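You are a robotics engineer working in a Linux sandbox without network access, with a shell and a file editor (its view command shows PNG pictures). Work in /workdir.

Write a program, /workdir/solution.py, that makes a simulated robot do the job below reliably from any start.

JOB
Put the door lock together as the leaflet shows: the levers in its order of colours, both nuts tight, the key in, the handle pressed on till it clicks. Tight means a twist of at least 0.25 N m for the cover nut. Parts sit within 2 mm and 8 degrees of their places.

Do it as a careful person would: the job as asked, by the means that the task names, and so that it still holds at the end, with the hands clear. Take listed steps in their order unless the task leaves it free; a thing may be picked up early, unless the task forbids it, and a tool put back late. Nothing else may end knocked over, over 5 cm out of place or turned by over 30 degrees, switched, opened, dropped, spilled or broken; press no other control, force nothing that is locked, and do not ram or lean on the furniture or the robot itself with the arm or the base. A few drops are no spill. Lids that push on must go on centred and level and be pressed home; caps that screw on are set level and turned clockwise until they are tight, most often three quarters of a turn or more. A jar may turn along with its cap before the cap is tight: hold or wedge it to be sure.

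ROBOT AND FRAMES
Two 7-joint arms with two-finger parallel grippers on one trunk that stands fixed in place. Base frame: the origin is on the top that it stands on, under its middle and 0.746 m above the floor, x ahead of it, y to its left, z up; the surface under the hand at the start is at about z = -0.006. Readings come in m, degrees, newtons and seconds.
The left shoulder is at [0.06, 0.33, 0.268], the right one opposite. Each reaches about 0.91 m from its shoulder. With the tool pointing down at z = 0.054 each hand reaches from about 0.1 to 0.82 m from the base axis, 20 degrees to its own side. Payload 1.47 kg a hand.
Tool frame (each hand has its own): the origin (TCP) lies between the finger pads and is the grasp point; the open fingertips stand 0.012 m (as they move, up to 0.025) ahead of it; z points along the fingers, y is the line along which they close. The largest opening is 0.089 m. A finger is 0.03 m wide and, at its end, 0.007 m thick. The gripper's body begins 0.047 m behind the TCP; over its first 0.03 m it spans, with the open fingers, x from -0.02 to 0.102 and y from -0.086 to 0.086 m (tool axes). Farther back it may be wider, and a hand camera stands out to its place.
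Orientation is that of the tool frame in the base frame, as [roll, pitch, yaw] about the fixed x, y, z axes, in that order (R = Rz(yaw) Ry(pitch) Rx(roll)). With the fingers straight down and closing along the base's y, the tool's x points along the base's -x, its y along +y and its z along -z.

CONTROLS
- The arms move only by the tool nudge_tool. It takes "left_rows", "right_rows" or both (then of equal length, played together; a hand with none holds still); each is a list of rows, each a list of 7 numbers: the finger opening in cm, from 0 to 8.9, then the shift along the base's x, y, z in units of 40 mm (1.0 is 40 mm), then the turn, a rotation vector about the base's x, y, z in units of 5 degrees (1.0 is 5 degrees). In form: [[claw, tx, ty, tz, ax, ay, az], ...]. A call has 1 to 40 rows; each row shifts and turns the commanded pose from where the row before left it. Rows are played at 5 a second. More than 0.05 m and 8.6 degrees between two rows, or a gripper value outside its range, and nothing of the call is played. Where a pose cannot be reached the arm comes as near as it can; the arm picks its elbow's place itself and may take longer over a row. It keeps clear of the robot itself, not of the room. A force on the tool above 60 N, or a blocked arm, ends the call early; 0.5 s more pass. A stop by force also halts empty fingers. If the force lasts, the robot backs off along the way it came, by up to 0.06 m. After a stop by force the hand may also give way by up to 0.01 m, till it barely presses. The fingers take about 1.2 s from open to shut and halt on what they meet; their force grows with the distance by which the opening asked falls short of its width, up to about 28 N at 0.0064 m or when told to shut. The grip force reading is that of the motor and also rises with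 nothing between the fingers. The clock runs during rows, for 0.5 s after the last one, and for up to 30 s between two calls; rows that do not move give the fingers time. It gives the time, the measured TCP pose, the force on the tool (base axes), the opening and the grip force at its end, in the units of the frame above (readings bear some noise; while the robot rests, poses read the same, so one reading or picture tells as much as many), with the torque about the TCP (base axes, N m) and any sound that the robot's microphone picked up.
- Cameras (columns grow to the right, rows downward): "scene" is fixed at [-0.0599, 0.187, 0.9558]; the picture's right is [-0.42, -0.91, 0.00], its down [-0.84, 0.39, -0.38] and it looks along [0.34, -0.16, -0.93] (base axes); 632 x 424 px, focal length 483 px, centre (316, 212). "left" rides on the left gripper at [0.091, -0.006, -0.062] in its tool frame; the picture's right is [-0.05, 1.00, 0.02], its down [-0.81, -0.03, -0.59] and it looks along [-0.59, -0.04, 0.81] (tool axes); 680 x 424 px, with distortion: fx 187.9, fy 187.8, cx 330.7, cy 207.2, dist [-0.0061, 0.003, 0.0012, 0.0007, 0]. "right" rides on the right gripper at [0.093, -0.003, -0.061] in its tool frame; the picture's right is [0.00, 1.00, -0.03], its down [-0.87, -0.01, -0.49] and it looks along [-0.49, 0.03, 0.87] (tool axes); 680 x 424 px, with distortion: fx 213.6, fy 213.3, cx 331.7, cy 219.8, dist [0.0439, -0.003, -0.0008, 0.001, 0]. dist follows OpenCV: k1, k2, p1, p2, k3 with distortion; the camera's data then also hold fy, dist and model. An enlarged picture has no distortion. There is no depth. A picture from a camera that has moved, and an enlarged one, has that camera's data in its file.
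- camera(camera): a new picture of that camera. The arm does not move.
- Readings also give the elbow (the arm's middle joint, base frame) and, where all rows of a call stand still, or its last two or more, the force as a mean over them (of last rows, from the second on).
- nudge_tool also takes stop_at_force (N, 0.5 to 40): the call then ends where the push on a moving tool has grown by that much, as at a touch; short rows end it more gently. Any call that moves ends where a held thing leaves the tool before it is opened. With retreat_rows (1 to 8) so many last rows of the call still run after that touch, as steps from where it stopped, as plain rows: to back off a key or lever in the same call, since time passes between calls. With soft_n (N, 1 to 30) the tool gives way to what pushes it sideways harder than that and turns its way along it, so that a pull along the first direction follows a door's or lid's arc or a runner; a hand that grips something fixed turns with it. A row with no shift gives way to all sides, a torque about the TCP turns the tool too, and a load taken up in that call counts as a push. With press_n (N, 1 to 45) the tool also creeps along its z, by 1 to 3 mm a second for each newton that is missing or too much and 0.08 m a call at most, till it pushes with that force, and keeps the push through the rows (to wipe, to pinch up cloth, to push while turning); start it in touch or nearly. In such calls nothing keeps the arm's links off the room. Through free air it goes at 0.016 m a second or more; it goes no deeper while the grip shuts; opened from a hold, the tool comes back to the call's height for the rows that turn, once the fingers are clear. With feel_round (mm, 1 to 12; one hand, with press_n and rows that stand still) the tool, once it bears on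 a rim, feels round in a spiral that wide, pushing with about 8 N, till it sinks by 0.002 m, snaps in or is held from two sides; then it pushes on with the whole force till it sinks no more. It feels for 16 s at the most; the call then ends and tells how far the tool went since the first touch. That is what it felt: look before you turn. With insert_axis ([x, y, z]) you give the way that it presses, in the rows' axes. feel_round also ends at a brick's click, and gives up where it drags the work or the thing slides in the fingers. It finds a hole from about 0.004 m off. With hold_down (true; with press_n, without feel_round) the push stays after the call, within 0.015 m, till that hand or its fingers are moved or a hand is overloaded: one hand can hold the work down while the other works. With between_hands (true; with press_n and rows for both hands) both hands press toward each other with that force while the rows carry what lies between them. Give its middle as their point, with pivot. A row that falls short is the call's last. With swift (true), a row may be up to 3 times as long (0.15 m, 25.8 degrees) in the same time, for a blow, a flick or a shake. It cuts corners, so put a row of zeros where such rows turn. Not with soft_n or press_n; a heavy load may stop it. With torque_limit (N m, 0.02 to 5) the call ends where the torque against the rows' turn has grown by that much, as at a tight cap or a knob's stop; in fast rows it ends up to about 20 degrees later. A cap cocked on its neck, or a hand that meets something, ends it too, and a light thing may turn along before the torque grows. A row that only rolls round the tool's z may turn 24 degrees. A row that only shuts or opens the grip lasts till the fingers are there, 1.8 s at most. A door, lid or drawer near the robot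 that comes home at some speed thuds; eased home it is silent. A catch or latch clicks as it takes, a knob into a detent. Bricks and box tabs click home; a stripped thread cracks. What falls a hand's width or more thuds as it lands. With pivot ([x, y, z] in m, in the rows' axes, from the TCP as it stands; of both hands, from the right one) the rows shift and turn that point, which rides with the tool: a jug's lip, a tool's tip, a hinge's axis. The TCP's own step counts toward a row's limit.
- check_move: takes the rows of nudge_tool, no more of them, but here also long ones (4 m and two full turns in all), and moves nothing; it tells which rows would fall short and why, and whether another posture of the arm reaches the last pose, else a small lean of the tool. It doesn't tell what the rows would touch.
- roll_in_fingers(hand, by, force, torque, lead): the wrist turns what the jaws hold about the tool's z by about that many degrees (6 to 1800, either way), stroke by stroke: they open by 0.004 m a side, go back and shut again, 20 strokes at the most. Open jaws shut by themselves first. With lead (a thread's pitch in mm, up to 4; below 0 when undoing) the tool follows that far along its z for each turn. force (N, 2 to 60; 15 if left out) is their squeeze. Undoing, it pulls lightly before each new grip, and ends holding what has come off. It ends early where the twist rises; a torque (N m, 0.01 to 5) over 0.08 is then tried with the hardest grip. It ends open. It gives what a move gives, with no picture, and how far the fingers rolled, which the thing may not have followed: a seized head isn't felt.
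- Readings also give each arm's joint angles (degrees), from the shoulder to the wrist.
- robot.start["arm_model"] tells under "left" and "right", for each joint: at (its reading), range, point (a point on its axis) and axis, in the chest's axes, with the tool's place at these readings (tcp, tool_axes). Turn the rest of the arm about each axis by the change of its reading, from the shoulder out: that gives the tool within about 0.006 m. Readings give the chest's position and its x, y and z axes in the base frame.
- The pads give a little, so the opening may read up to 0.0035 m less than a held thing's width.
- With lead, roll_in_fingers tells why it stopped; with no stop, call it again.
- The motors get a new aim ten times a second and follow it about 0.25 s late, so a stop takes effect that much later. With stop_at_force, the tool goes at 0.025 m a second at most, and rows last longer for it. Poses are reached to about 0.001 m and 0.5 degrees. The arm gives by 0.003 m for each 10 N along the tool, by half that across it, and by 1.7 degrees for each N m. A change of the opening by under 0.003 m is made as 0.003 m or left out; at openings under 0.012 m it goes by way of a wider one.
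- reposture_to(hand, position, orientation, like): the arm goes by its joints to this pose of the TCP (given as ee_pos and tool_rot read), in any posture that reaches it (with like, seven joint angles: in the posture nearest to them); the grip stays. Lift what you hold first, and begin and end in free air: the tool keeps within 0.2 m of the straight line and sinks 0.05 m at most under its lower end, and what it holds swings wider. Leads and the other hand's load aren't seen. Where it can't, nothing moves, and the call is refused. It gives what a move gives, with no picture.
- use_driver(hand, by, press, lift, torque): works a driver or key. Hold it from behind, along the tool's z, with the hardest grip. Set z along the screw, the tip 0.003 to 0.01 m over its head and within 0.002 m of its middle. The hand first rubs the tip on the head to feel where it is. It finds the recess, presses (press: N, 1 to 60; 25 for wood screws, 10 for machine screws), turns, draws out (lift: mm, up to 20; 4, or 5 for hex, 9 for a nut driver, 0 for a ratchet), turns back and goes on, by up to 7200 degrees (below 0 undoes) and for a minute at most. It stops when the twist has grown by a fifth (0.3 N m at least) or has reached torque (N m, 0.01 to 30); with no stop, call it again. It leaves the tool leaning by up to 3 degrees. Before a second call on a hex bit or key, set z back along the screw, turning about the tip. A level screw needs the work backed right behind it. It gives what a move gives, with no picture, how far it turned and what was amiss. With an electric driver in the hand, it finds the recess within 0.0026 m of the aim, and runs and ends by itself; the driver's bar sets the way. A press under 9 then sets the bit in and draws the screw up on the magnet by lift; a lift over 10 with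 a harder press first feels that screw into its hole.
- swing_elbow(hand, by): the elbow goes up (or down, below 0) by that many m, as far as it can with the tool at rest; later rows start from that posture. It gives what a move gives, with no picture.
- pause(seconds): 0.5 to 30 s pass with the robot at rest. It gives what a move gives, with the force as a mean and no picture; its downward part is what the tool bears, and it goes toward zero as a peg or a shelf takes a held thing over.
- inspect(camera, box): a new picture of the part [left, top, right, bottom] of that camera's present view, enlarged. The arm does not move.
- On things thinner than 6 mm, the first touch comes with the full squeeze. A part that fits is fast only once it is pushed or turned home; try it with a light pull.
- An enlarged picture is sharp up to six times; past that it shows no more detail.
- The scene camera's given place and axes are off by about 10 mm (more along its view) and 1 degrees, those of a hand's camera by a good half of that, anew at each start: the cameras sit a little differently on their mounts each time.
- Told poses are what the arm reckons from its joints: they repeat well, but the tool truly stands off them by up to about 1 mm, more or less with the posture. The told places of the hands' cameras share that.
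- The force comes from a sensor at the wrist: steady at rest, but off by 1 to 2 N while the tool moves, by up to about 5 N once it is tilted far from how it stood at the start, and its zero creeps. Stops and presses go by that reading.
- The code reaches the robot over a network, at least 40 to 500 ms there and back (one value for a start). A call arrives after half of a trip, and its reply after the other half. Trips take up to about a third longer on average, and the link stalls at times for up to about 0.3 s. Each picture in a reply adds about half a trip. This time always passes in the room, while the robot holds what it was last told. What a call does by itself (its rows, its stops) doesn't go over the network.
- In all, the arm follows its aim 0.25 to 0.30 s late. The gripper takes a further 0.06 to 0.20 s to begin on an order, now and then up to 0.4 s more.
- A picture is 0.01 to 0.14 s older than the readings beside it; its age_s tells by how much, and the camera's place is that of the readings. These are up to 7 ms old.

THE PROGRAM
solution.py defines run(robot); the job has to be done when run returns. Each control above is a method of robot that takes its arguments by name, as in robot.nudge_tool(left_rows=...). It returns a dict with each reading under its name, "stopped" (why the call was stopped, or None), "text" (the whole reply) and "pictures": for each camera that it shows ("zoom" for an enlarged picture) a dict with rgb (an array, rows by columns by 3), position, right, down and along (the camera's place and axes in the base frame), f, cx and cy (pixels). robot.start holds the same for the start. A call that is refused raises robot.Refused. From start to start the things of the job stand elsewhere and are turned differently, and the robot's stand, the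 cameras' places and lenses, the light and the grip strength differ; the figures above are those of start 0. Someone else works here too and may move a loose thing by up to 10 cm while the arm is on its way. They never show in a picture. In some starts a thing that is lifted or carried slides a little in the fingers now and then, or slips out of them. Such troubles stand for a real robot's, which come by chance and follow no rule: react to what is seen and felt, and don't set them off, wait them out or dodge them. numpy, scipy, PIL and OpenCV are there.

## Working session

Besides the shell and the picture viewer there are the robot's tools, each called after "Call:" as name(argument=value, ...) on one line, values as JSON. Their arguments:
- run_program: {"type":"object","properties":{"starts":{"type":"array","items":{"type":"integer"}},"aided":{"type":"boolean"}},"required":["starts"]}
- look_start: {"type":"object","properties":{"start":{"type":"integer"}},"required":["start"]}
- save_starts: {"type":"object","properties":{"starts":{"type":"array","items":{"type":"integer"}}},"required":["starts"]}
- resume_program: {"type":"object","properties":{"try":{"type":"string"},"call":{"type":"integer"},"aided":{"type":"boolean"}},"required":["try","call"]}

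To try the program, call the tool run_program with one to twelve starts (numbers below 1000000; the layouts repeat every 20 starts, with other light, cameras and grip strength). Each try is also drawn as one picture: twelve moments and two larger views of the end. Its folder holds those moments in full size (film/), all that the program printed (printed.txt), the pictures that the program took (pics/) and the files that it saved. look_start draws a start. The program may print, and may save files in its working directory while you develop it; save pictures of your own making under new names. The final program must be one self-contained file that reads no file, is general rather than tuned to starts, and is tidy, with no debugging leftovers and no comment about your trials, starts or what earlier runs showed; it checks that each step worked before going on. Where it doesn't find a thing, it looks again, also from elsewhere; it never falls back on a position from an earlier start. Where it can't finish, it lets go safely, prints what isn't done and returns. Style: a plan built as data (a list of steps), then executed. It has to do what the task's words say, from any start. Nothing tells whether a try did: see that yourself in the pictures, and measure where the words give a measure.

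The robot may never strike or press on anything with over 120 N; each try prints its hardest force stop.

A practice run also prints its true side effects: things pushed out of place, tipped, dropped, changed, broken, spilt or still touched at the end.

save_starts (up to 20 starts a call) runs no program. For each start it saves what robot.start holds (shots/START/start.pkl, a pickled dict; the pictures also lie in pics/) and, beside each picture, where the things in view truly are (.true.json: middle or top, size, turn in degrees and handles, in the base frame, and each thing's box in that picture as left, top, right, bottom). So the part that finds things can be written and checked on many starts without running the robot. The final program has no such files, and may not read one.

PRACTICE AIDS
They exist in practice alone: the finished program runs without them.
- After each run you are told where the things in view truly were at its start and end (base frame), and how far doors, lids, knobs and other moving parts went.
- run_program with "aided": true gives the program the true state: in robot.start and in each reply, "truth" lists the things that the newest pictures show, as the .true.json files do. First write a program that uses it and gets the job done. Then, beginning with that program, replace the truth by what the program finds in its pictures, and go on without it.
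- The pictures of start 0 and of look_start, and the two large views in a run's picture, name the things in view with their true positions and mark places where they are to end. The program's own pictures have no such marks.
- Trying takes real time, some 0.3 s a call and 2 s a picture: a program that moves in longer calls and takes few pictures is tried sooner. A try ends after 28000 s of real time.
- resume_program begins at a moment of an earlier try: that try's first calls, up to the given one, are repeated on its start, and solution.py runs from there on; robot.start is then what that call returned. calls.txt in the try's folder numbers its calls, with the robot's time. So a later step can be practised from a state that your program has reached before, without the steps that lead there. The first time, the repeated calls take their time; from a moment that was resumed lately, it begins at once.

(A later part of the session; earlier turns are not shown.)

View /workdir/dev/a.png

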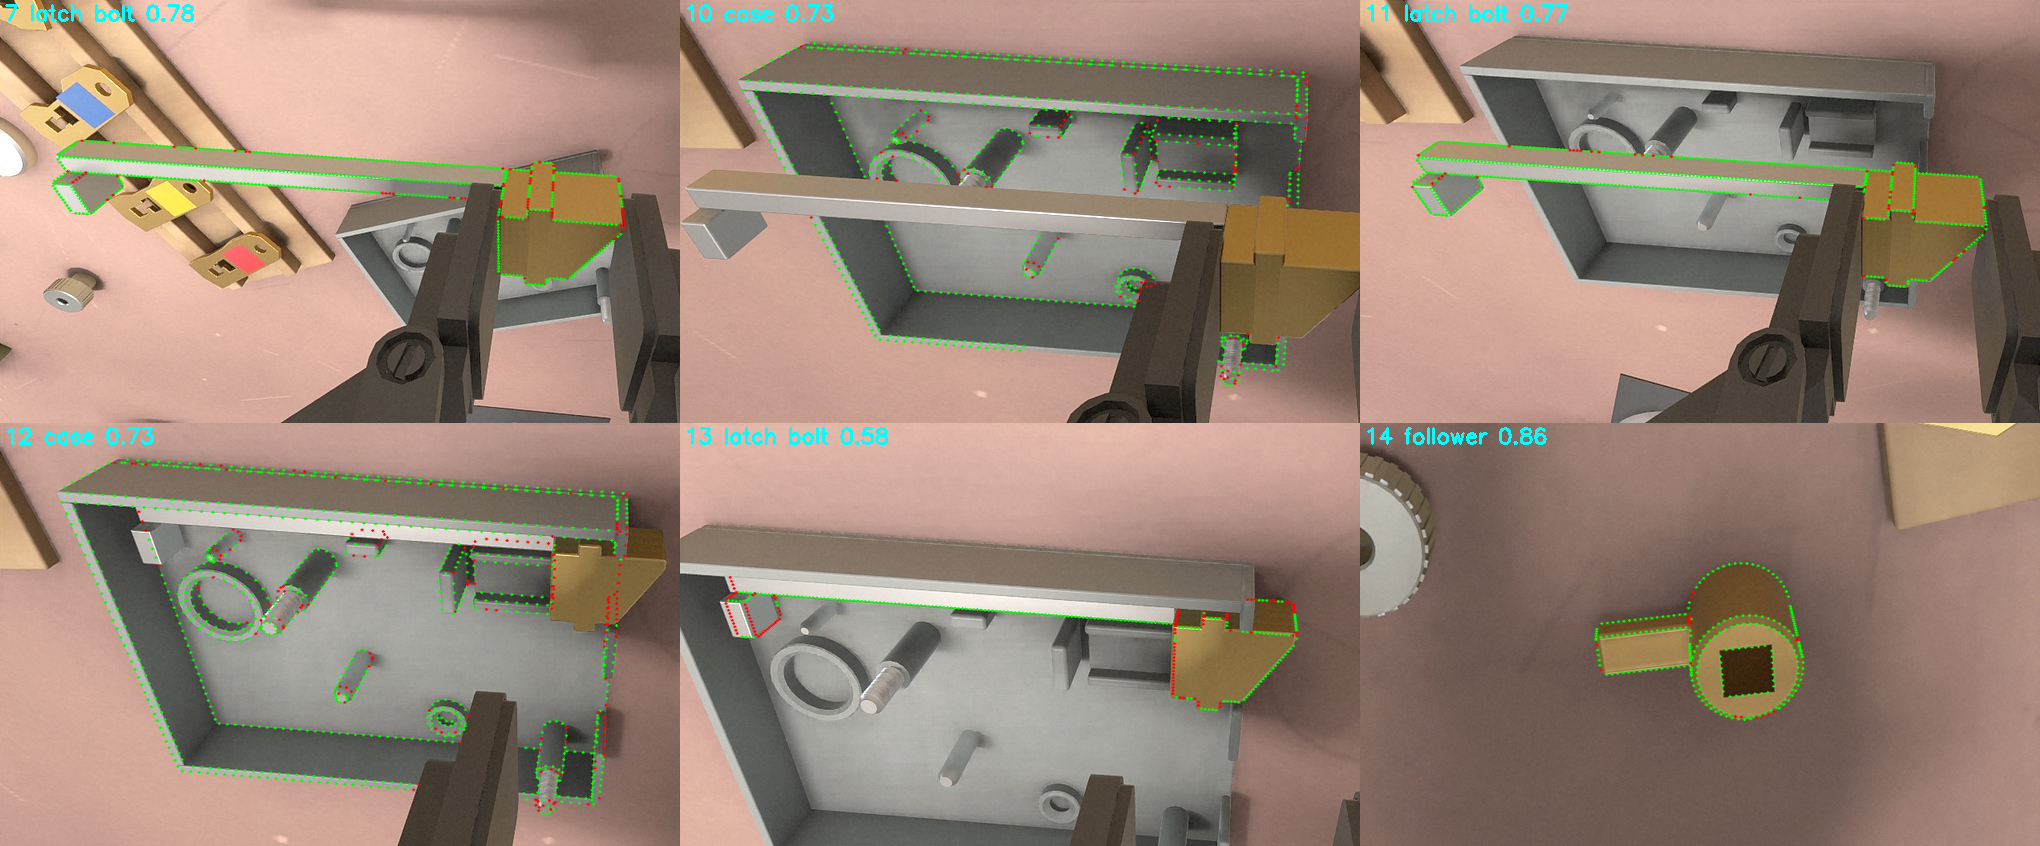

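```bash
cd /workdir && ls -la . src dev runs && wc -l src/*.py
```

```text
.:
total 44
drwxr-xr-x  8 agent agent 4096 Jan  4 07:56 .
drwxr-xr-x 22 root  root  4096 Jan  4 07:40 ..
-rwxr-xr-x  1 agent agent  281 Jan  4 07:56 build.sh
drwxr-xr-x  3 agent agent 4096 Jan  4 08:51 dev
drwxr-xr-x  2 agent agent 4096 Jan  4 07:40 pics
drwxr-xr-x 32 agent agent 4096 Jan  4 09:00 runs
drwxr-xr-x 22 agent agent 4096 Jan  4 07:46 shots
-rw-r--r--  1 agent agent  577 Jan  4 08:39 solution.py
drwxr-xr-x  2 agent agent 4096 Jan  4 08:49 src
drwxr-xr-x  3 agent agent 4096 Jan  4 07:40 start0

dev:
total 13944
drwxr-xr-x 3 agent agent    4096 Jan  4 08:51 .
drwxr-xr-x 8 agent agent    4096 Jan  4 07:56 ..
drwxr-xr-x 2 agent agent    4096 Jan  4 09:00 __pycache__
-rw-r--r-- 1 agent agent 2152011 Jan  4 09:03 a.png
-rw-r--r-- 1 agent agent 2403654 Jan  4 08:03 b.png
-rw-r--r-- 1 agent agent    2052 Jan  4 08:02 ba.py
-rw-r--r-- 1 agent agent    4181 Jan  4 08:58 hooks.py
-rw-r--r-- 1 agent agent    1263 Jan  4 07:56 kin0.py
-rw-r--r-- 1 agent agent    2672 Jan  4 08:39 ld.py
-rw-r--r-- 1 agent agent    1904 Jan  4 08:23 leaf.pkl
-rw-r--r-- 1 agent agent    3130 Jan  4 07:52 lib0.py
-rw-r--r-- 1 agent agent   64412 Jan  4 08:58 lock.py
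-rw-r--r-- 1 agent agent 2406996 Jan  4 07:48 m0.png
-rw-r--r-- 1 agent agent    1419 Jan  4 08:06 m1.py
-rw-r--r-- 1 agent agent     790 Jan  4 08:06 m1.txt
-rw-r--r-- 1 agent agent     256 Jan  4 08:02 m11.npy
-rw-r--r-- 1 agent agent 2240695 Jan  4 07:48 m12.png
-rw-r--r-- 1 agent agent 2436201 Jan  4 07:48 m18.png
-rw-r--r-- 1 agent agent    3083 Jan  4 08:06 m2.py
-rw-r--r-- 1 agent agent    1919 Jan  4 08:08 m3.py
-rw-r--r-- 1 agent agent    1788 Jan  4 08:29 m4.py
-rw-r--r-- 1 agent agent 2336135 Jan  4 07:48 m6.png
-rw-r--r-- 1 agent agent    1525 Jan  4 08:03 meas.py
-rw-r--r-- 1 agent agent    3047 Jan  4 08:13 mfit.py
-rw-r--r-- 1 agent agent     578 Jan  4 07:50 mont.py
-rw-r--r-- 1 agent agent     267 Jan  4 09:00 o1.txt
-rw-r--r-- 1 agent agent     217 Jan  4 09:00 o2.txt
-rw-r--r-- 1 agent agent    1146 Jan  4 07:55 ortho0.py
-rw-r--r-- 1 agent agent     788 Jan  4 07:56 sph.py
-rw-r--r-- 1 agent agent    1733 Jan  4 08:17 survey_data.py
-rw-r--r-- 1 agent agent     667 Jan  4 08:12 t1.py
-rw-r--r-- 1 agent agent     468 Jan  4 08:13 t2.py
-rw-r--r-- 1 agent agent    1056 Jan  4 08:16 t3.py
-rw-r--r-- 1 agent agent    1669 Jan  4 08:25 t4.py
-rw-r--r-- 1 agent agent    1824 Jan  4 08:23 t5.py
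-rw-r--r-- 1 agent agent    1031 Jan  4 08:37 t6.py
-rw-r--r-- 1 agent agent     918 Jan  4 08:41 t7.py
-rw-r--r-- 1 agent agent    1723 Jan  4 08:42 t8.py
-rw-r--r-- 1 agent agent    3205 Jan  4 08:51 tp.py
-rw-r--r-- 1 agent agent     290 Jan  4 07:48 tr.py
-rw-r--r-- 1 agent agent    2273 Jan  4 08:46 tt20.pkl
-rw-r--r-- 1 agent agent    2109 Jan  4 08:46 tt21.pkl
-rw-r--r-- 1 agent agent    2109 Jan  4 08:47 tt22.pkl
-rw-r--r-- 1 agent agent    2109 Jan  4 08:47 tt23.pkl
-rw-r--r-- 1 agent agent    2109 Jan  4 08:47 tt24.pkl
-rw-r--r-- 1 agent agent    2109 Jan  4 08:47 tt25.pkl
-rw-r--r-- 1 agent agent    2273 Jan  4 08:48 tt26.pkl
-rw-r--r-- 1 agent agent    2109 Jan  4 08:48 tt27.pkl
-rw-r--r-- 1 agent agent    2109 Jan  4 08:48 tt28.pkl
-rw-r--r-- 1 agent agent    2109 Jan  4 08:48 tt29.pkl
-rw-r--r-- 1 agent agent    2109 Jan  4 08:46 tt30.pkl
-rw-r--r-- 1 agent agent    2109 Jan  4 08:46 tt31.pkl
-rw-r--r-- 1 agent agent    2109 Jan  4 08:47 tt32.pkl
-rw-r--r-- 1 agent agent    2109 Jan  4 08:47 tt33.pkl
-rw-r--r-- 1 agent agent    2109 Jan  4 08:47 tt34.pkl
-rw-r--r-- 1 agent agent    2109 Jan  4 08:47 tt35.pkl
-rw-r--r-- 1 agent agent    2109 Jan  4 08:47 tt36.pkl
-rw-r--r-- 1 agent agent    2109 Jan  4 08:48 tt37.pkl
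-rw-r--r-- 1 agent agent    2109 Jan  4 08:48 tt38.pkl
-rw-r--r-- 1 agent agent    2109 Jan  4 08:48 tt39.pkl
-rw-r--r-- 1 agent agent     176 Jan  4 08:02 x11.npy

runs:
total 128
drwxr-xr-x 32 agent agent 4096 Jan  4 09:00 .
drwxr-xr-x  8 agent agent 4096 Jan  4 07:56 ..
drwxr-xr-x  4 agent agent 4096 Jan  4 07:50 002_start0
drwxr-xr-x  4 agent agent 4096 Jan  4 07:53 003_start0
drwxr-xr-x  4 agent agent 4096 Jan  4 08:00 004_start11
drwxr-xr-x  4 agent agent 4096 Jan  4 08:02 005_start11
drwxr-xr-x  4 agent agent 4096 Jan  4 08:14 006_start20
drwxr-xr-x  4 agent agent 4096 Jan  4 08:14 006_start25
drwxr-xr-x  4 agent agent 4096 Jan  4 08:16 007_start21
drwxr-xr-x  4 agent agent 4096 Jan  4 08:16 007_start22
drwxr-xr-x  4 agent agent 4096 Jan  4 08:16 007_start23
drwxr-xr-x  4 agent agent 4096 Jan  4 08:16 007_start24
drwxr-xr-x  4 agent agent 4096 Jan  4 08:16 007_start26
drwxr-xr-x  4 agent agent 4096 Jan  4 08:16 007_start27
drwxr-xr-x  4 agent agent 4096 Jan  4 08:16 007_start28
drwxr-xr-x  4 agent agent 4096 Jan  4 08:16 007_start29
drwxr-xr-x  4 agent agent 4096 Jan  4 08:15 007_start30
drwxr-xr-x  4 agent agent 4096 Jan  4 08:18 008_start30
drwxr-xr-x  4 agent agent 4096 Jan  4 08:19 009_start24
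drwxr-xr-x  4 agent agent 4096 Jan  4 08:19 009_start30
drwxr-xr-x  4 agent agent 4096 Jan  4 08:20 009_start31
drwxr-xr-x  4 agent agent 4096 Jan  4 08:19 009_start32
drwxr-xr-x  4 agent agent 4096 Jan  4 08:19 009_start33
drwxr-xr-x  4 agent agent 4096 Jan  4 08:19 009_start34
drwxr-xr-x  4 agent agent 4096 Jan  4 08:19 009_start35
drwxr-xr-x  4 agent agent 4096 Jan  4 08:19 009_start36
drwxr-xr-x  4 agent agent 4096 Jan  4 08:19 009_start37
drwxr-xr-x  4 agent agent 4096 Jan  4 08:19 009_start38
drwxr-xr-x  4 agent agent 4096 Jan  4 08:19 009_start39
drwxr-xr-x  4 agent agent 4096 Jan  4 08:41 010_start20
drwxr-xr-x  4 agent agent 4096 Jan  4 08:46 011_start25
drwxr-xr-x  4 agent agent 4096 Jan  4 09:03 012_start31

src:
total 92
drwxr-xr-x 2 agent agent 4096 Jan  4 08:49 .
drwxr-xr-x 8 agent agent 4096 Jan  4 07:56 ..
-rw-r--r-- 1 agent agent 1748 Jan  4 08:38 10_geometry.py
-rw-r--r-- 1 agent agent 3828 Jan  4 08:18 20_kinematics.py
-rw-r--r-- 1 agent agent 7665 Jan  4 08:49 30_shapes.py
-rw-r--r-- 1 agent agent 7309 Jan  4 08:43 35_drawings.py
-rw-r--r-- 1 agent agent 6503 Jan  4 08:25 40_vision.py
-rw-r--r-- 1 agent agent 6004 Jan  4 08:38 45_search.py
-rw-r--r-- 1 agent agent 5546 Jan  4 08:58 50_room.py
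-rw-r--r-- 1 agent agent 7061 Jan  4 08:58 55_arm.py
-rw-r--r-- 1 agent agent 4499 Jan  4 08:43 60_parts.py
-rw-r--r-- 1 agent agent 9109 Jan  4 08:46 65_bench.py
-rw-r--r-- 1 agent agent 5120 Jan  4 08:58 70_steps.py
   71 src/10_geometry.py
   75 src/20_kinematics.py
  164 src/30_shapes.py
  145 src/35_drawings.py
  138 src/40_vision.py
   89 src/45_search.py
  105 src/50_room.py
  147 src/55_arm.py
  100 src/60_parts.py
  173 src/65_bench.py
  117 src/70_steps.py
 1324 total
```

```bash
cd /workdir && cat src/0*.py src/10*.py src/20*.py src/30*.py src/35*.py
```

```text
"""Assembles the mortice lock as its leaflet shows.

The hand cameras find the parts and measure them against drawings of their edges. The plan is a list of
steps, each of which picks one part, seats it, and checks the result. Lengths are in mm, angles in degrees.
"""
import contextlib
import itertools
from dataclasses import dataclass, field, replace

import cv2
import numpy as np
from scipy.optimize import least_squares
from scipy.spatial.transform import Rotation


# ---------------------------------------------------------------- geometry

def rotation(axis, angle):
    """4 x 4 turn (or a stack of them) about the x, y or z axis (0, 1, 2)."""
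    a = np.radians(np.asarray(angle, float))
    T = np.tile(np.eye(4), a.shape + (1, 1))
    i, j = (axis + 1) % 3, (axis + 2) % 3
    T[..., i, i] = T[..., j, j] = np.cos(a)
    T[..., j, i] = np.sin(a)
    T[..., i, j] = -np.sin(a)
    return T


def pose(x=0.0, y=0.0, z=0.0, yaw=0.0):
    T = rotation(2, yaw)
    T[:3, 3] = x, y, z
    return T


def twist(v):
    """Pose from a shift and a rotation vector."""
    T = pose(*v[:3])
    T[:3, :3] = cv2.Rodrigues(np.radians(np.asarray(v[3:6], float)))[0]
    return T


def turn_of(T):
    return Rotation.from_matrix(T[:3, :3]).as_rotvec(degrees=True)


def yaw_of(T):
    return np.degrees(np.arctan2(T[1, 0], T[0, 0]))


def tilt_of(T):
    return np.degrees(np.arccos(np.clip(T[2, 2], -1, 1)))


def apply(T, points):
    return np.asarray(points, float) @ T[:3, :3].T + T[:3, 3]


def wrap(angle, period=360.0):
    return (angle + period / 2) % period - period / 2


def norm(v):
    return np.linalg.norm(v, axis=-1)


def unit(v):
    return v / np.maximum(norm(v), 1e-9)[..., None]


inv = np.linalg.inv
DOWN = rotation(0, 180)
# ---------------------------------------------------------------- arm kinematics

HANDS = ("left", "right")
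SHOULDER = {"left": np.array([60.0, 330.0, 268.0]), "right": np.array([60.0, -330.0, 268.0])}
JOINT_SIGN = {"left": np.array([-1, 1, -1, 1, -1, 1, -1]), "right": np.ones(7)}
JOINT_LOW = np.array([-175.0, -116, -175, -3, -175, -95, -175])
JOINT_HIGH = np.array([175.0, 118, 175, 181, 175, 178, 175])
UPPER_ARM, FOREARM, WRIST = (52.5, 0, 293.0), (-77.5, 0, 342.5), (-76.0, 0, 97.0)
FLANGE_TO_TOOL = pose(0, 0, 149.8, 180)


def link_poses(hand, q):
    """Poses of the seven links and of the tool for joint angles q (..., 7)."""
    q = np.asarray(q, float)
    offsets = (SHOULDER[hand], (0, 0, 0), (0, 0, 0), UPPER_ARM, FOREARM, (0, 0, 0), WRIST)
    T, out = np.eye(4), []
    for k, offset in enumerate(offsets):
        T = T @ pose(*offset) @ rotation(1 if k % 2 else 2, q[..., k])
        out.append(T)
    return out + [T @ FLANGE_TO_TOOL]


def postures(hand, T, spacing=4.0, margin=6.0):
    """Joint angles that reach tool pose T, sampled along the last joint."""
    q7 = np.repeat(np.arange(-172, 173, spacing), 2)
    link6 = T @ inv(FLANGE_TO_TOOL) @ rotation(2, -q7) @ inv(pose(*WRIST))
    v = np.einsum("nji,nj->ni", link6[:, :3, :3], SHOULDER[hand] - link6[:, :3, 3])
    a, b = np.array(UPPER_ARM), np.array(FOREARM)
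    with np.errstate(invalid="ignore"):
        bend = np.arccos((norm(v) ** 2 - a @ a - b @ b) / (2 * norm(a) * norm(b)))
        q4 = np.degrees(bend + np.arctan2(a[0], a[2]) - np.arctan2(b[0], b[2]))
        u = -b - rotation(1, -q4)[:, :3, :3] @ a
        q5 = np.degrees(np.arcsin(-v[:, 1] / u[:, 0]))
        q5[1::2] = wrap(180 - q5[1::2])
        q6 = np.degrees(np.arctan2(u[:, 0] * np.cos(np.radians(q5)), u[:, 2]) - np.arctan2(v[:, 0], v[:, 2]))
        R = link6 @ rotation(1, -q6) @ rotation(2, -q5) @ rotation(1, -q4)
        q1 = np.degrees(np.arctan2(R[:, 1, 2], R[:, 0, 2]))
        q2 = np.degrees(np.arccos(np.clip(R[:, 2, 2], -1, 1)))
        q3 = np.degrees(np.arctan2(R[:, 2, 1], -R[:, 2, 0]))
        q = wrap(np.vstack([np.c_[q1, q2, q3, q4, q5, q6, q7], np.c_[q1 + 180, -q2, q3 + 180, q4, q5, q6, q7]]))
        return q[np.all((q > JOINT_LOW + margin) & (q < JOINT_HIGH - margin), axis=1)]


def beads(*stations):
    """Overlapping spheres (x, y, z, radius) strung along the given ones."""
    out = [np.array(stations[:1], float)]
    for a, b in itertools.pairwise(np.array(stations, float)):
        n = int(np.ceil(norm(b[:3] - a[:3]) / min(a[3], b[3])))
        out.append(np.linspace(a, b, n + 1)[1:])
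    return np.vstack(out)


LINK_SPHERES = (
    (0, beads((0, 0, -230, 52), (0, 0, -100, 48), (0, 0, 0, 50))),
    (1, beads((0, 75, 0, 48), (0, 75, 105, 48), (0, 0, 115, 48), (0, 0, 180, 48))),
    (2, beads((0, 0, 200, 48), (52, 0, 293, 50))),
    (3, beads((0, -80, 0, 52), (-60, -75, 80, 42), (-77, 0, 120, 42))),
    (4, beads((0, 0, -170, 42), (0, -20, -130, 38), (0, -75, -70, 30), (0, -65, 0, 40))),
    (5, beads((0, 0, 0, 42), (-76, 0, -30, 44), (-76, 0, 90, 42))),
    (7, beads((0, 0, -120, 45))),
    (7, beads((0, -55, -75, 32), (0, 55, -75, 32))),
    (7, beads((55, 0, -105, 22), (93, 0, -68, 22))),
    (8, beads((0, -55, -35, 32), (0, -35, 0, 26), (0, 35, 0, 26), (0, 55, -35, 32))),
)


def arm_spheres(hand, q):
    """Centres (..., n, 3), radii and link numbers of the spheres that enclose an arm; link 8 is the fingers."""
    T = link_poses(hand, q)
    T.append(T[-1])
    mirror = (1, JOINT_SIGN[hand][0], 1)
    centres = [s[:, :3] * mirror @ np.swapaxes(T[k][..., :3, :3], -1, -2) + T[k][..., None, :3, 3]
               for k, s in LINK_SPHERES]
    return (np.concatenate(centres, axis=-2), np.concatenate([s[:, 3] for _, s in LINK_SPHERES]),
            np.concatenate([np.full(len(s), k) for k, s in LINK_SPHERES]))
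# ---------------------------------------------------------------- drawings of things

EDGE_SPACING = 1.0


@dataclass
class Shape:
    """Edges are rows of point, tangent, the two face normals, rounding radius and weight.

    Solids are upright prisms (frame, outline segments, bottom, top) that hide what lies behind them.
    """
    edges: np.ndarray = field(default_factory=lambda: np.zeros((0, 14)))
    solids: tuple = ()

    def __add__(self, other):
        return Shape(np.vstack([self.edges, other.edges]), self.solids + other.solids)

    def moved(self, T):
        size = norm(T[:3, 0])
        e = self.edges.copy()
        e[:, :3] = apply(T, e[:, :3])
        e[:, 3:12] = (e[:, 3:12].reshape(-1, 3) @ T[:3, :3].T / size).reshape(-1, 9)
        e[:, 12] *= size
        return Shape(e, tuple((T @ frame, *rest) for frame, *rest in self.solids))

    def scaled(self, size):
        return self.moved(np.diag([size, size, size, 1.0]))

    def weighted(self, weight):
        return Shape(self.edges * np.r_[np.ones(13), weight] if weight else self.edges[:0], self.solids)

    def sample(self, count):
        return self.edges[np.linspace(0, len(self.edges) - 1, count).astype(int), :3]

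    def surface(self):
        """Points on the edges and round the bars."""
        p, t, r = self.edges[:, :3], self.edges[:, 3:6], self.edges[:, 12:13]
        u = unit(np.cross(t, (0.01, 0.02, 1)))
        bars = r[:, 0] > 2
        rings = [p + r * (c * u + s * np.cross(t, u)) for c, s in disc(1, n=8)]
        return np.vstack([p + r * unit(self.edges[:, 6:9] + self.edges[:, 9:12])] + [ring[bars][::3] for ring in rings])

    def hides(self, points, eye, skip=0.5):
        """Which points have a solid between them and the eye, not counting the first `skip` mm."""
        hidden = np.zeros(len(points), bool)
        start = (skip / norm(eye - points))[:, None]
        for frame, segments, bottom, top in self.solids:
            p = apply(inv(frame), points)
            d = apply(inv(frame), eye) - p + 1e-9
            corners = np.c_[[segments.min((0, 1)), segments.max((0, 1))], [bottom, top]]
            spans = np.sort((corners[:, None] - p) / d, axis=0)
            near = ~hidden & (np.maximum(spans[0].max(1), start[:, 0]) <= np.minimum(spans[1].min(1), 1))
            p, d, t0 = p[near], d[near], start[near]
            a, e = segments[:, 0], segments[:, 1] - segments[:, 0]
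            wx, wy = a[:, 0] - p[:, :1], a[:, 1] - p[:, 1:2]
            det = d[:, :1] * e[:, 1] - d[:, 1:2] * e[:, 0] + 1e-12
            t, u = (wx * e[:, 1] - wy * e[:, 0]) / det, (wx * d[:, 1:2] - wy * d[:, :1]) / det
            crosses = (u >= 0) & (u < 1)
            enter, leave = np.maximum(spans[0][near, 2:], t0), spans[1][near, 2:]
            hidden[near] = (crosses & (t > enter) & (t < leave)).any(1) | ((crosses & (t > enter)).sum(1) % 2 == 1)
        return hidden

    def outline(self, eye):
        """Points, tangents and weights of the edges that show from the eye."""
        e = self.edges
        p, t, a, b, r = e[:, :3], e[:, 3:6], e[:, 6:9], e[:, 9:12], e[:, 12]
        view = unit(eye - p)
        faces = ((a * view).sum(1) > 0).astype(int) + ((b * view).sum(1) > 0)
        faces[(faces == 2) & (r > 5)] = 0
        faces[norm(a) == 0] = 1
        out = unit(np.cross(t, view))
        out[(out * (a + b)).sum(1) < 0] *= -1
        p = p + r[:, None] * np.where(faces[:, None] == 2, unit(a + b), out)
        weight = e[:, 13] * np.where((faces == 2) & (r > 0.2), 0.35, 1) * norm(np.cross(t, view))
        keep = np.flatnonzero(faces)
        keep = keep[~self.hides(p[keep], eye, 0.5 + 2.5 * np.minimum(r[keep], 1))]
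        return p[keep], t[keep], weight[keep]


def edge_rows(points, tangent, a, b, radius=0.0, weight=1.0):
    columns = [np.broadcast_to(c, np.shape(points)) for c in (points, tangent, a, b)]
    return Shape(np.c_[np.hstack(columns), np.tile([radius, weight], (len(points), 1))])


def line(start, end, a, b, radius=0.0, spacing=EDGE_SPACING):
    """A straight edge between two faces with the normals a and b; a long one counts less for its length."""
    start, end, a, b = (np.asarray(v, float) for v in (start, end, a, b))
    n = max(int(norm(end - start) / spacing - 0.437), 1)
    points = np.linspace(start, end, n + 2)[1:-1] - radius * (a + b) / (1 + a @ b)
    return edge_rows(points, unit(end - start), a, b, radius, min(1, (20 / n) ** 0.6))


def rod(start, end, radius):
    """The two flanks of a round bar."""
    return line(start, end, (0, 0, 0), (0, 0, 0), radius) + line(end, start, (0, 0, 0), (0, 0, 0), radius)


def tube(path, radius):
    """The two flanks of a bent bar."""
    tangent = unit(np.gradient(path, axis=0))
    return edge_rows(path, tangent, 0, 0, radius) + edge_rows(path, -tangent, 0, 0, radius)


def disc(radius, x=0.0, y=0.0, n=20):
    a = np.linspace(0, 2 * np.pi, n, endpoint=False)
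    return np.c_[x + radius * np.cos(a), y + radius * np.sin(a)]


def rectangle(x0, x1, y0, y1):
    return [(x0, y0), (x1, y0), (x1, y1), (x0, y1)]


def rounded(x0, x1, y0, y1, radius):
    arcs = disc(radius, n=12)[(3 * np.arange(2, 6)[:, None] + np.arange(4)) % 12]
    return (np.array(rectangle(x0 + radius, x1 - radius, y0 + radius, y1 - radius))[:, None] + arcs).reshape(-1, 2)


def solid(loops, bottom, top):
    segments = np.vstack([np.stack([loop, np.roll(loop, -1, 0)], 1) for loop in loops])
    return Shape(solids=((np.eye(4), segments.astype(float), bottom, top),))


def prism(outline, bottom, top, holes=(), radius=0.0, skip=()):
    """An upright prism; loops run anticlockwise, and the sides numbered in `skip` get no edges."""
    loops = [np.array(outline, float)] + [np.array(hole, float)[::-1] for hole in holes]
    shape, side = solid(loops, bottom, top), itertools.count()
    for loop in loops:
        ahead = np.roll(loop, -1, 0)
        normals = np.c_[unit(ahead - loop)[:, ::-1] * (1, -1), np.zeros(len(loop))]
        for p, q, before, normal in zip(loop, ahead, np.roll(normals, 1, 0), normals):
            if next(side) in skip:
                continue
            shape += line((*p, top), (*q, top), normal, (0, 0, 1), radius)
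            shape += line((*p, bottom), (*q, bottom), normal, (0, 0, -1), radius).weighted(0.6)
            if np.cross(before, normal)[2] > 0.6:
                shape += line((*p, bottom), (*p, top), before, normal, radius)
    return shape


def box(x0, x1, y0, y1, bottom, top, radius=0.0):
    return prism(rectangle(x0, x1, y0, y1), bottom, top, radius=radius)


def marking(outline, z, spacing=EDGE_SPACING):
    up = (0, 0, 1)
    return sum((line((*p, z), (*q, z), up, up, 0, spacing) for p, q in zip(outline, np.roll(outline, -1, 0))), Shape())


def turned(profile, x=0.0, y=0.0):
    """A round body; the profile (radius, height) runs up its outside, then inward and down its bore."""
    profile = np.array(profile, float)
    steps = unit(np.diff(np.vstack([profile[0] - (1, 0), profile, profile[-1] - (1, 0)]), axis=0))
    shape = Shape()
    for k, (r, z) in enumerate(profile):
        ring = np.c_[disc(1, n=int(4.37 * r) + 16), np.zeros(int(4.37 * r) + 16)]
        a, b = (ring * s[1] - (0, 0, s[0]) for s in steps[k:k + 2])
        shape += edge_rows(ring * r + (0, 0, z), np.cross((0, 0, 1), ring), a, b, weight=1 if k else 0.6)
    bore = [disc(profile[-1, 0] * 1.02)] if profile[-1, 1] < profile[:, 1].max() else []
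    for (r0, z0), (r1, z1) in itertools.pairwise(profile):
        if z1 > z0:
            shape += solid([disc(min(r0, r1))] + bore, z0, z1)
            if r0 == r1:
                shape += rod((0, 0, z0), (0, 0, z1), r0)
    return shape.moved(pose(x, y))
# ---------------------------------------------------------------- the hand and the lock's parts, at nominal size

FLOOR, RIM, LID = 2.73, 24.57, 27.5
HUB, PIVOT, KEYWAY = (-50.23, 7.74), (-9.57, -11.64), (17.5, -34.3)
STUDS = (-17.32, 23.23), (55.32, -37.83)
STUMP = (-21.23, 0.0)
LEVER_THICKNESS = 2.75
STAND_TOP = 20.7
LEAFLET_SLOPE = rotation(0, 60)
LEAFLET_LABELS = (103.6, 240.3), (173.9, 240.3), (-178.6, 147.9), (-108.4, 147.9)


def fingertip(gap):
    """How far the fingertips stand ahead of the tool's origin at this opening."""
    return np.sqrt(55 ** 2 - (gap / 2 - 8.935) ** 2) - 30.04


def draw_fingers(gap):
    finger = (prism(rounded(1.4, 38.8, -14.6, 14.6, 2.85), 0, 2.05)
              + prism(rounded(0, 40, -15.85, 15.85, 4), 2.05, 7, skip=range(4, 11))
              + solid([rectangle(17, 50, -11, 11)], 7, 12.7) + solid([rectangle(37, 80, -19, 19)], 2, 24))
    finger = finger.moved(pose(0, gap / 2, fingertip(gap), 90) @ rotation(1, 90))
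    return finger + finger.moved(pose(yaw=180))


def hand_boxes(gap):
    """Low and high corners of the boxes that enclose the hand's half on the side of positive y."""
    tip, y = fingertip(gap), gap / 2
    wedge = [[(-16, y, tip - 50), (16, y + 7.7 + 0.45 * up, tip - up)] for up in range(0, 36, 3)]
    return np.array(wedge + [[(-20, y, tip - 50), (20, y + 24, tip - 34)], [(-20, 0, -80), (20, y + 42, tip - 50)],
                             [(-20, 0, -100), (102, 45, -47)]])


def draw_case():
    walls = [(-72.5, -50.3), (69.94, -50.3), (69.94, -47.6), (-69.8, -47.6), (-69.8, 47.6), (69.94, 47.6),
             (69.94, 50.3), (-72.5, 50.3)]
    shape = box(-72.5, 72.5, -50.3, 50.3, 0, FLOOR) + prism(walls, FLOOR, RIM, skip=(1, 5))
    for *outline, top in ((69.94, 72.5, -50.3, -26.98, RIM), (69.94, 72.5, 3.61, 19.53, RIM),
                          (69.94, 72.5, 42.46, 50.3, RIM), (-5.43, 3.92, 31.2, 35.0, 12.12),
                          (-5.43, 3.92, 42.37, 46.3, 12.12), (22.95, 27.04, 19.54, 32.58, 20.62),
                          (30.16, 53.25, 16.7, 19.9, 12.47), (30.16, 53.25, 32.5, 34.9, 12.47),
                          (30.16, 53.25, 19.9, 32.5, 8.42)):
        shape += box(*outline, FLOOR, top, 0.33)
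    shape += turned([(12.79, FLOOR), (12.79, 8.32), (10.77, 8.32), (9.63, 7.11), (9.63, FLOOR)], *HUB)
    shape += turned([(6.76, FLOOR), (6.76, 6.87), (5.29, 6.87), (3.33, 5.05), (3.33, FLOOR)], *KEYWAY)
    shape += turned([(2.92, FLOOR), (2.92, 22.39), (1.75, 24.44)], *PIVOT)
    shape += turned([(1.92, FLOOR), (1.92, 15.16), (0.97, 17.12)], -42.51, 30.02)
    for stud in STUDS:
        shape += turned([(4.26, FLOOR), (4.26, RIM), (2.93, RIM), (2.93, 37.78), (1.95, 39.45)], *stud)
    return shape


def draw_latch():
    head = [(0, -10.25), (6.76, -10.25), (6.76, -13.24), (12.47, -13.24), (12.47, -10.25), (18.06, -10.25),
            (29.63, 8.0), (29.63, 10.25), (12.47, 10.25), (12.47, 13.24), (6.76, 13.24), (6.76, 10.25), (0, 10.25)]
    return (prism(head, 0, 18.8, radius=0.4) + box(-117.6, 0, 5.04, 10.25, 0, 7.5, 0.3)
            + box(-117.6, -112.35, -5.6, 5.04, 0, 12.3, 0.3))


def draw_dead_bolt():
    tail = [(-72.5, -9.61), (-44.68, -9.61), (-41.74, -5.82), (-28.03, -5.82), (-25.16, -11.53), (0, -11.53),
            (0, 11.51), (-72.5, 11.51)]
    return (box(0, 33.5, -14.56, 14.56, 0, 19.1, 1.2) + prism(tail, 0, 3.45, [rectangle(-65.42, -47.76, -3.5, 3.5)])
            + turned([(2.25, 3.45), (2.25, 16.5), (1.17, 19.55)], *STUMP))


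def draw_follower():
    return (turned([(9.16, 0), (9.16, 23.68), (8.23, 24.75)]) + marking(rectangle(-4.15, 4.15, -4.15, 4.15), 24.75)
            + box(-3.78, 3.78, 8.5, 25.1, 6.2, 12.45, 1.0).weighted(2))


def draw_spring():
    turns = np.linspace(0, 10, 420)
    x = np.interp(turns, (0, 1.2, 8.8, 10), (-12.85, -11.73, 11.73, 12.85))
    coil = tube(np.c_[x, 4.8 * np.cos(2 * np.pi * turns), 4.8 * np.sin(2 * np.pi * turns)], 0.85)
    return coil + solid([disc(4.0)], -12, 12).moved(rotation(1, 90))


def draw_lever():
    """The belly and the gate differ from lever to lever, and are left out."""
    outline = [(-7.6, -6.7), (-2.8, -11.5), (13.53, -12.45), (20.25, -9.5), (34, -9.5), (40.8, -12.45),
               (51.2, -12.45), (53.15, 0), (51.2, 12.45), (-2.8, 11.5), (-7.6, 6.7)]
    holes = [rectangle(27, 33.5, -5.2, 4.45), rectangle(37.2, 44.7, -3.45, 3.45), disc(3.7, n=12)]
    return (prism(outline, 0, LEVER_THICKNESS, holes, skip=(2, 3, 4, 12, 18))
            + marking(rectangle(7.28, 24.7, -8.53, 10.85), LEVER_THICKNESS).weighted(0.5))


def draw_spacer():
    return turned([(7.78, 0.37), (7.78, 5.23), (7.41, 5.6), (3.83, 5.6), (3.24, 5.0), (3.24, 0.59)])


def draw_cover():
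    x, y = KEYWAY
    keyhole = [*disc(3.77, x, y, 12)[np.r_[10:12, 0:9]], (x - 2.16, -45.8), (x + 2.16, -45.8)]
    holes = [disc(10.0, *HUB, 36), keyhole] + [disc(3.5, *stud, 14) for stud in STUDS]
    return (prism(rectangle(-72.5, 72.5, -50.3, 50.3), 0, LID - RIM, holes)
            + box(-8.63, 24.0, -13.38, 1.75, LID - RIM, 12.1, 0.6))


def draw_nut():
    return turned([(11.45, 7.8), (11.45, 18.2), (11.2, 19.0), (3.78, 19.0), (3.15, 18.4), (3.15, 7.8)])


def draw_key():
    bow = prism(disc(12.13, n=60), -2.3, 2.3, radius=1.1).moved(pose(z=61.2) @ rotation(1, 90))
    return bow + rod((0, 0, 0), (0, 0, 48), 2.86) + solid([disc(2.8)], 0, 48) + box(-1.5, 1.5, -11.25, -2, 5, 17.5, 0.3)


def draw_spindle():
    return box(-3.84, 3.84, -3.84, 3.84, 0, 56.7, 0.7)


def draw_rose():
    return turned([(20.3, 0), (20.3, 6.11), (18.85, 7.82), (6.89, 7.82), (5.89, 6.82), (5.89, 1.0)])


def draw_handle():
    radius, height, curve, length = 8.9, 44.5, 11.0, 107.3
    angles = np.linspace(0, np.pi / 2, 19)
    outward = np.c_[np.cos(angles), 0 * angles, np.sin(angles)]
    path = curve * outward + (-curve, 0, height - curve)
    bend = tube(path, radius)
    for a in np.radians(np.arange(-60, 61, 6)):
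        normals, ring = np.cos(a) * outward + (0, np.sin(a), 0), np.sin(a) * outward - (0, np.cos(a), 0)
        bend += edge_rows(path[1:], ring[1:], normals[:-1], normals[1:], radius)
    bar = (rod((0, 0, curve), (0, 0, length), radius) + solid([disc(8.7)], curve, length)
           + turned([(radius, length - 0.1), (radius, length)]))
    neck = (turned([(9.2, 0), (9.2, 15)]) + rod((0, 0, 15), (0, 0, height - curve), radius)
            + solid([disc(8.7)], 0, height - curve / 2))
    return neck + bend + bar.moved(pose(z=height) @ rotation(1, -90))


def draw_stand():
    sockets = [rectangle(-73.2, -62, -23.9, -12.7), rectangle(-18.5, -11, -30.6, -13.8)]
    return (prism(rectangle(-91.8, 91.8, -40.4, 51.8), 0, STAND_TOP, sockets)
            + box(34, 62.7, -28.3, -24.7, STAND_TOP, 23.7) + box(34, 62.7, -11.9, -8.3, STAND_TOP, 23.7)
            + box(-32.75, -23.3, 24, 44.3, STAND_TOP, 56.3))


def draw_leaflet():
    """The sheet, its grid of panels, and the finished lock in its last panel."""
    frames = [rectangle(-220, 220, 3.6, 320.4), rectangle(122.1, 197.9, 25.7, 80)]
    frames += [rectangle(-211.4, 211.4, 12.1, 288.2), rectangle(-211.4, 211.4, 104.3, 196.4)]
    frames += [rectangle(-141, -70.5, 12.1, 288.2), rectangle(0, 141, 104.3, 288.2), rectangle(70.5, 211.4, 12.1, 288.2)]
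    return sum((marking(frame, 0, 3.0) for frame in frames), Shape()).moved(LEAFLET_SLOPE)cat: 'src/0*.py': No such file or directory
```

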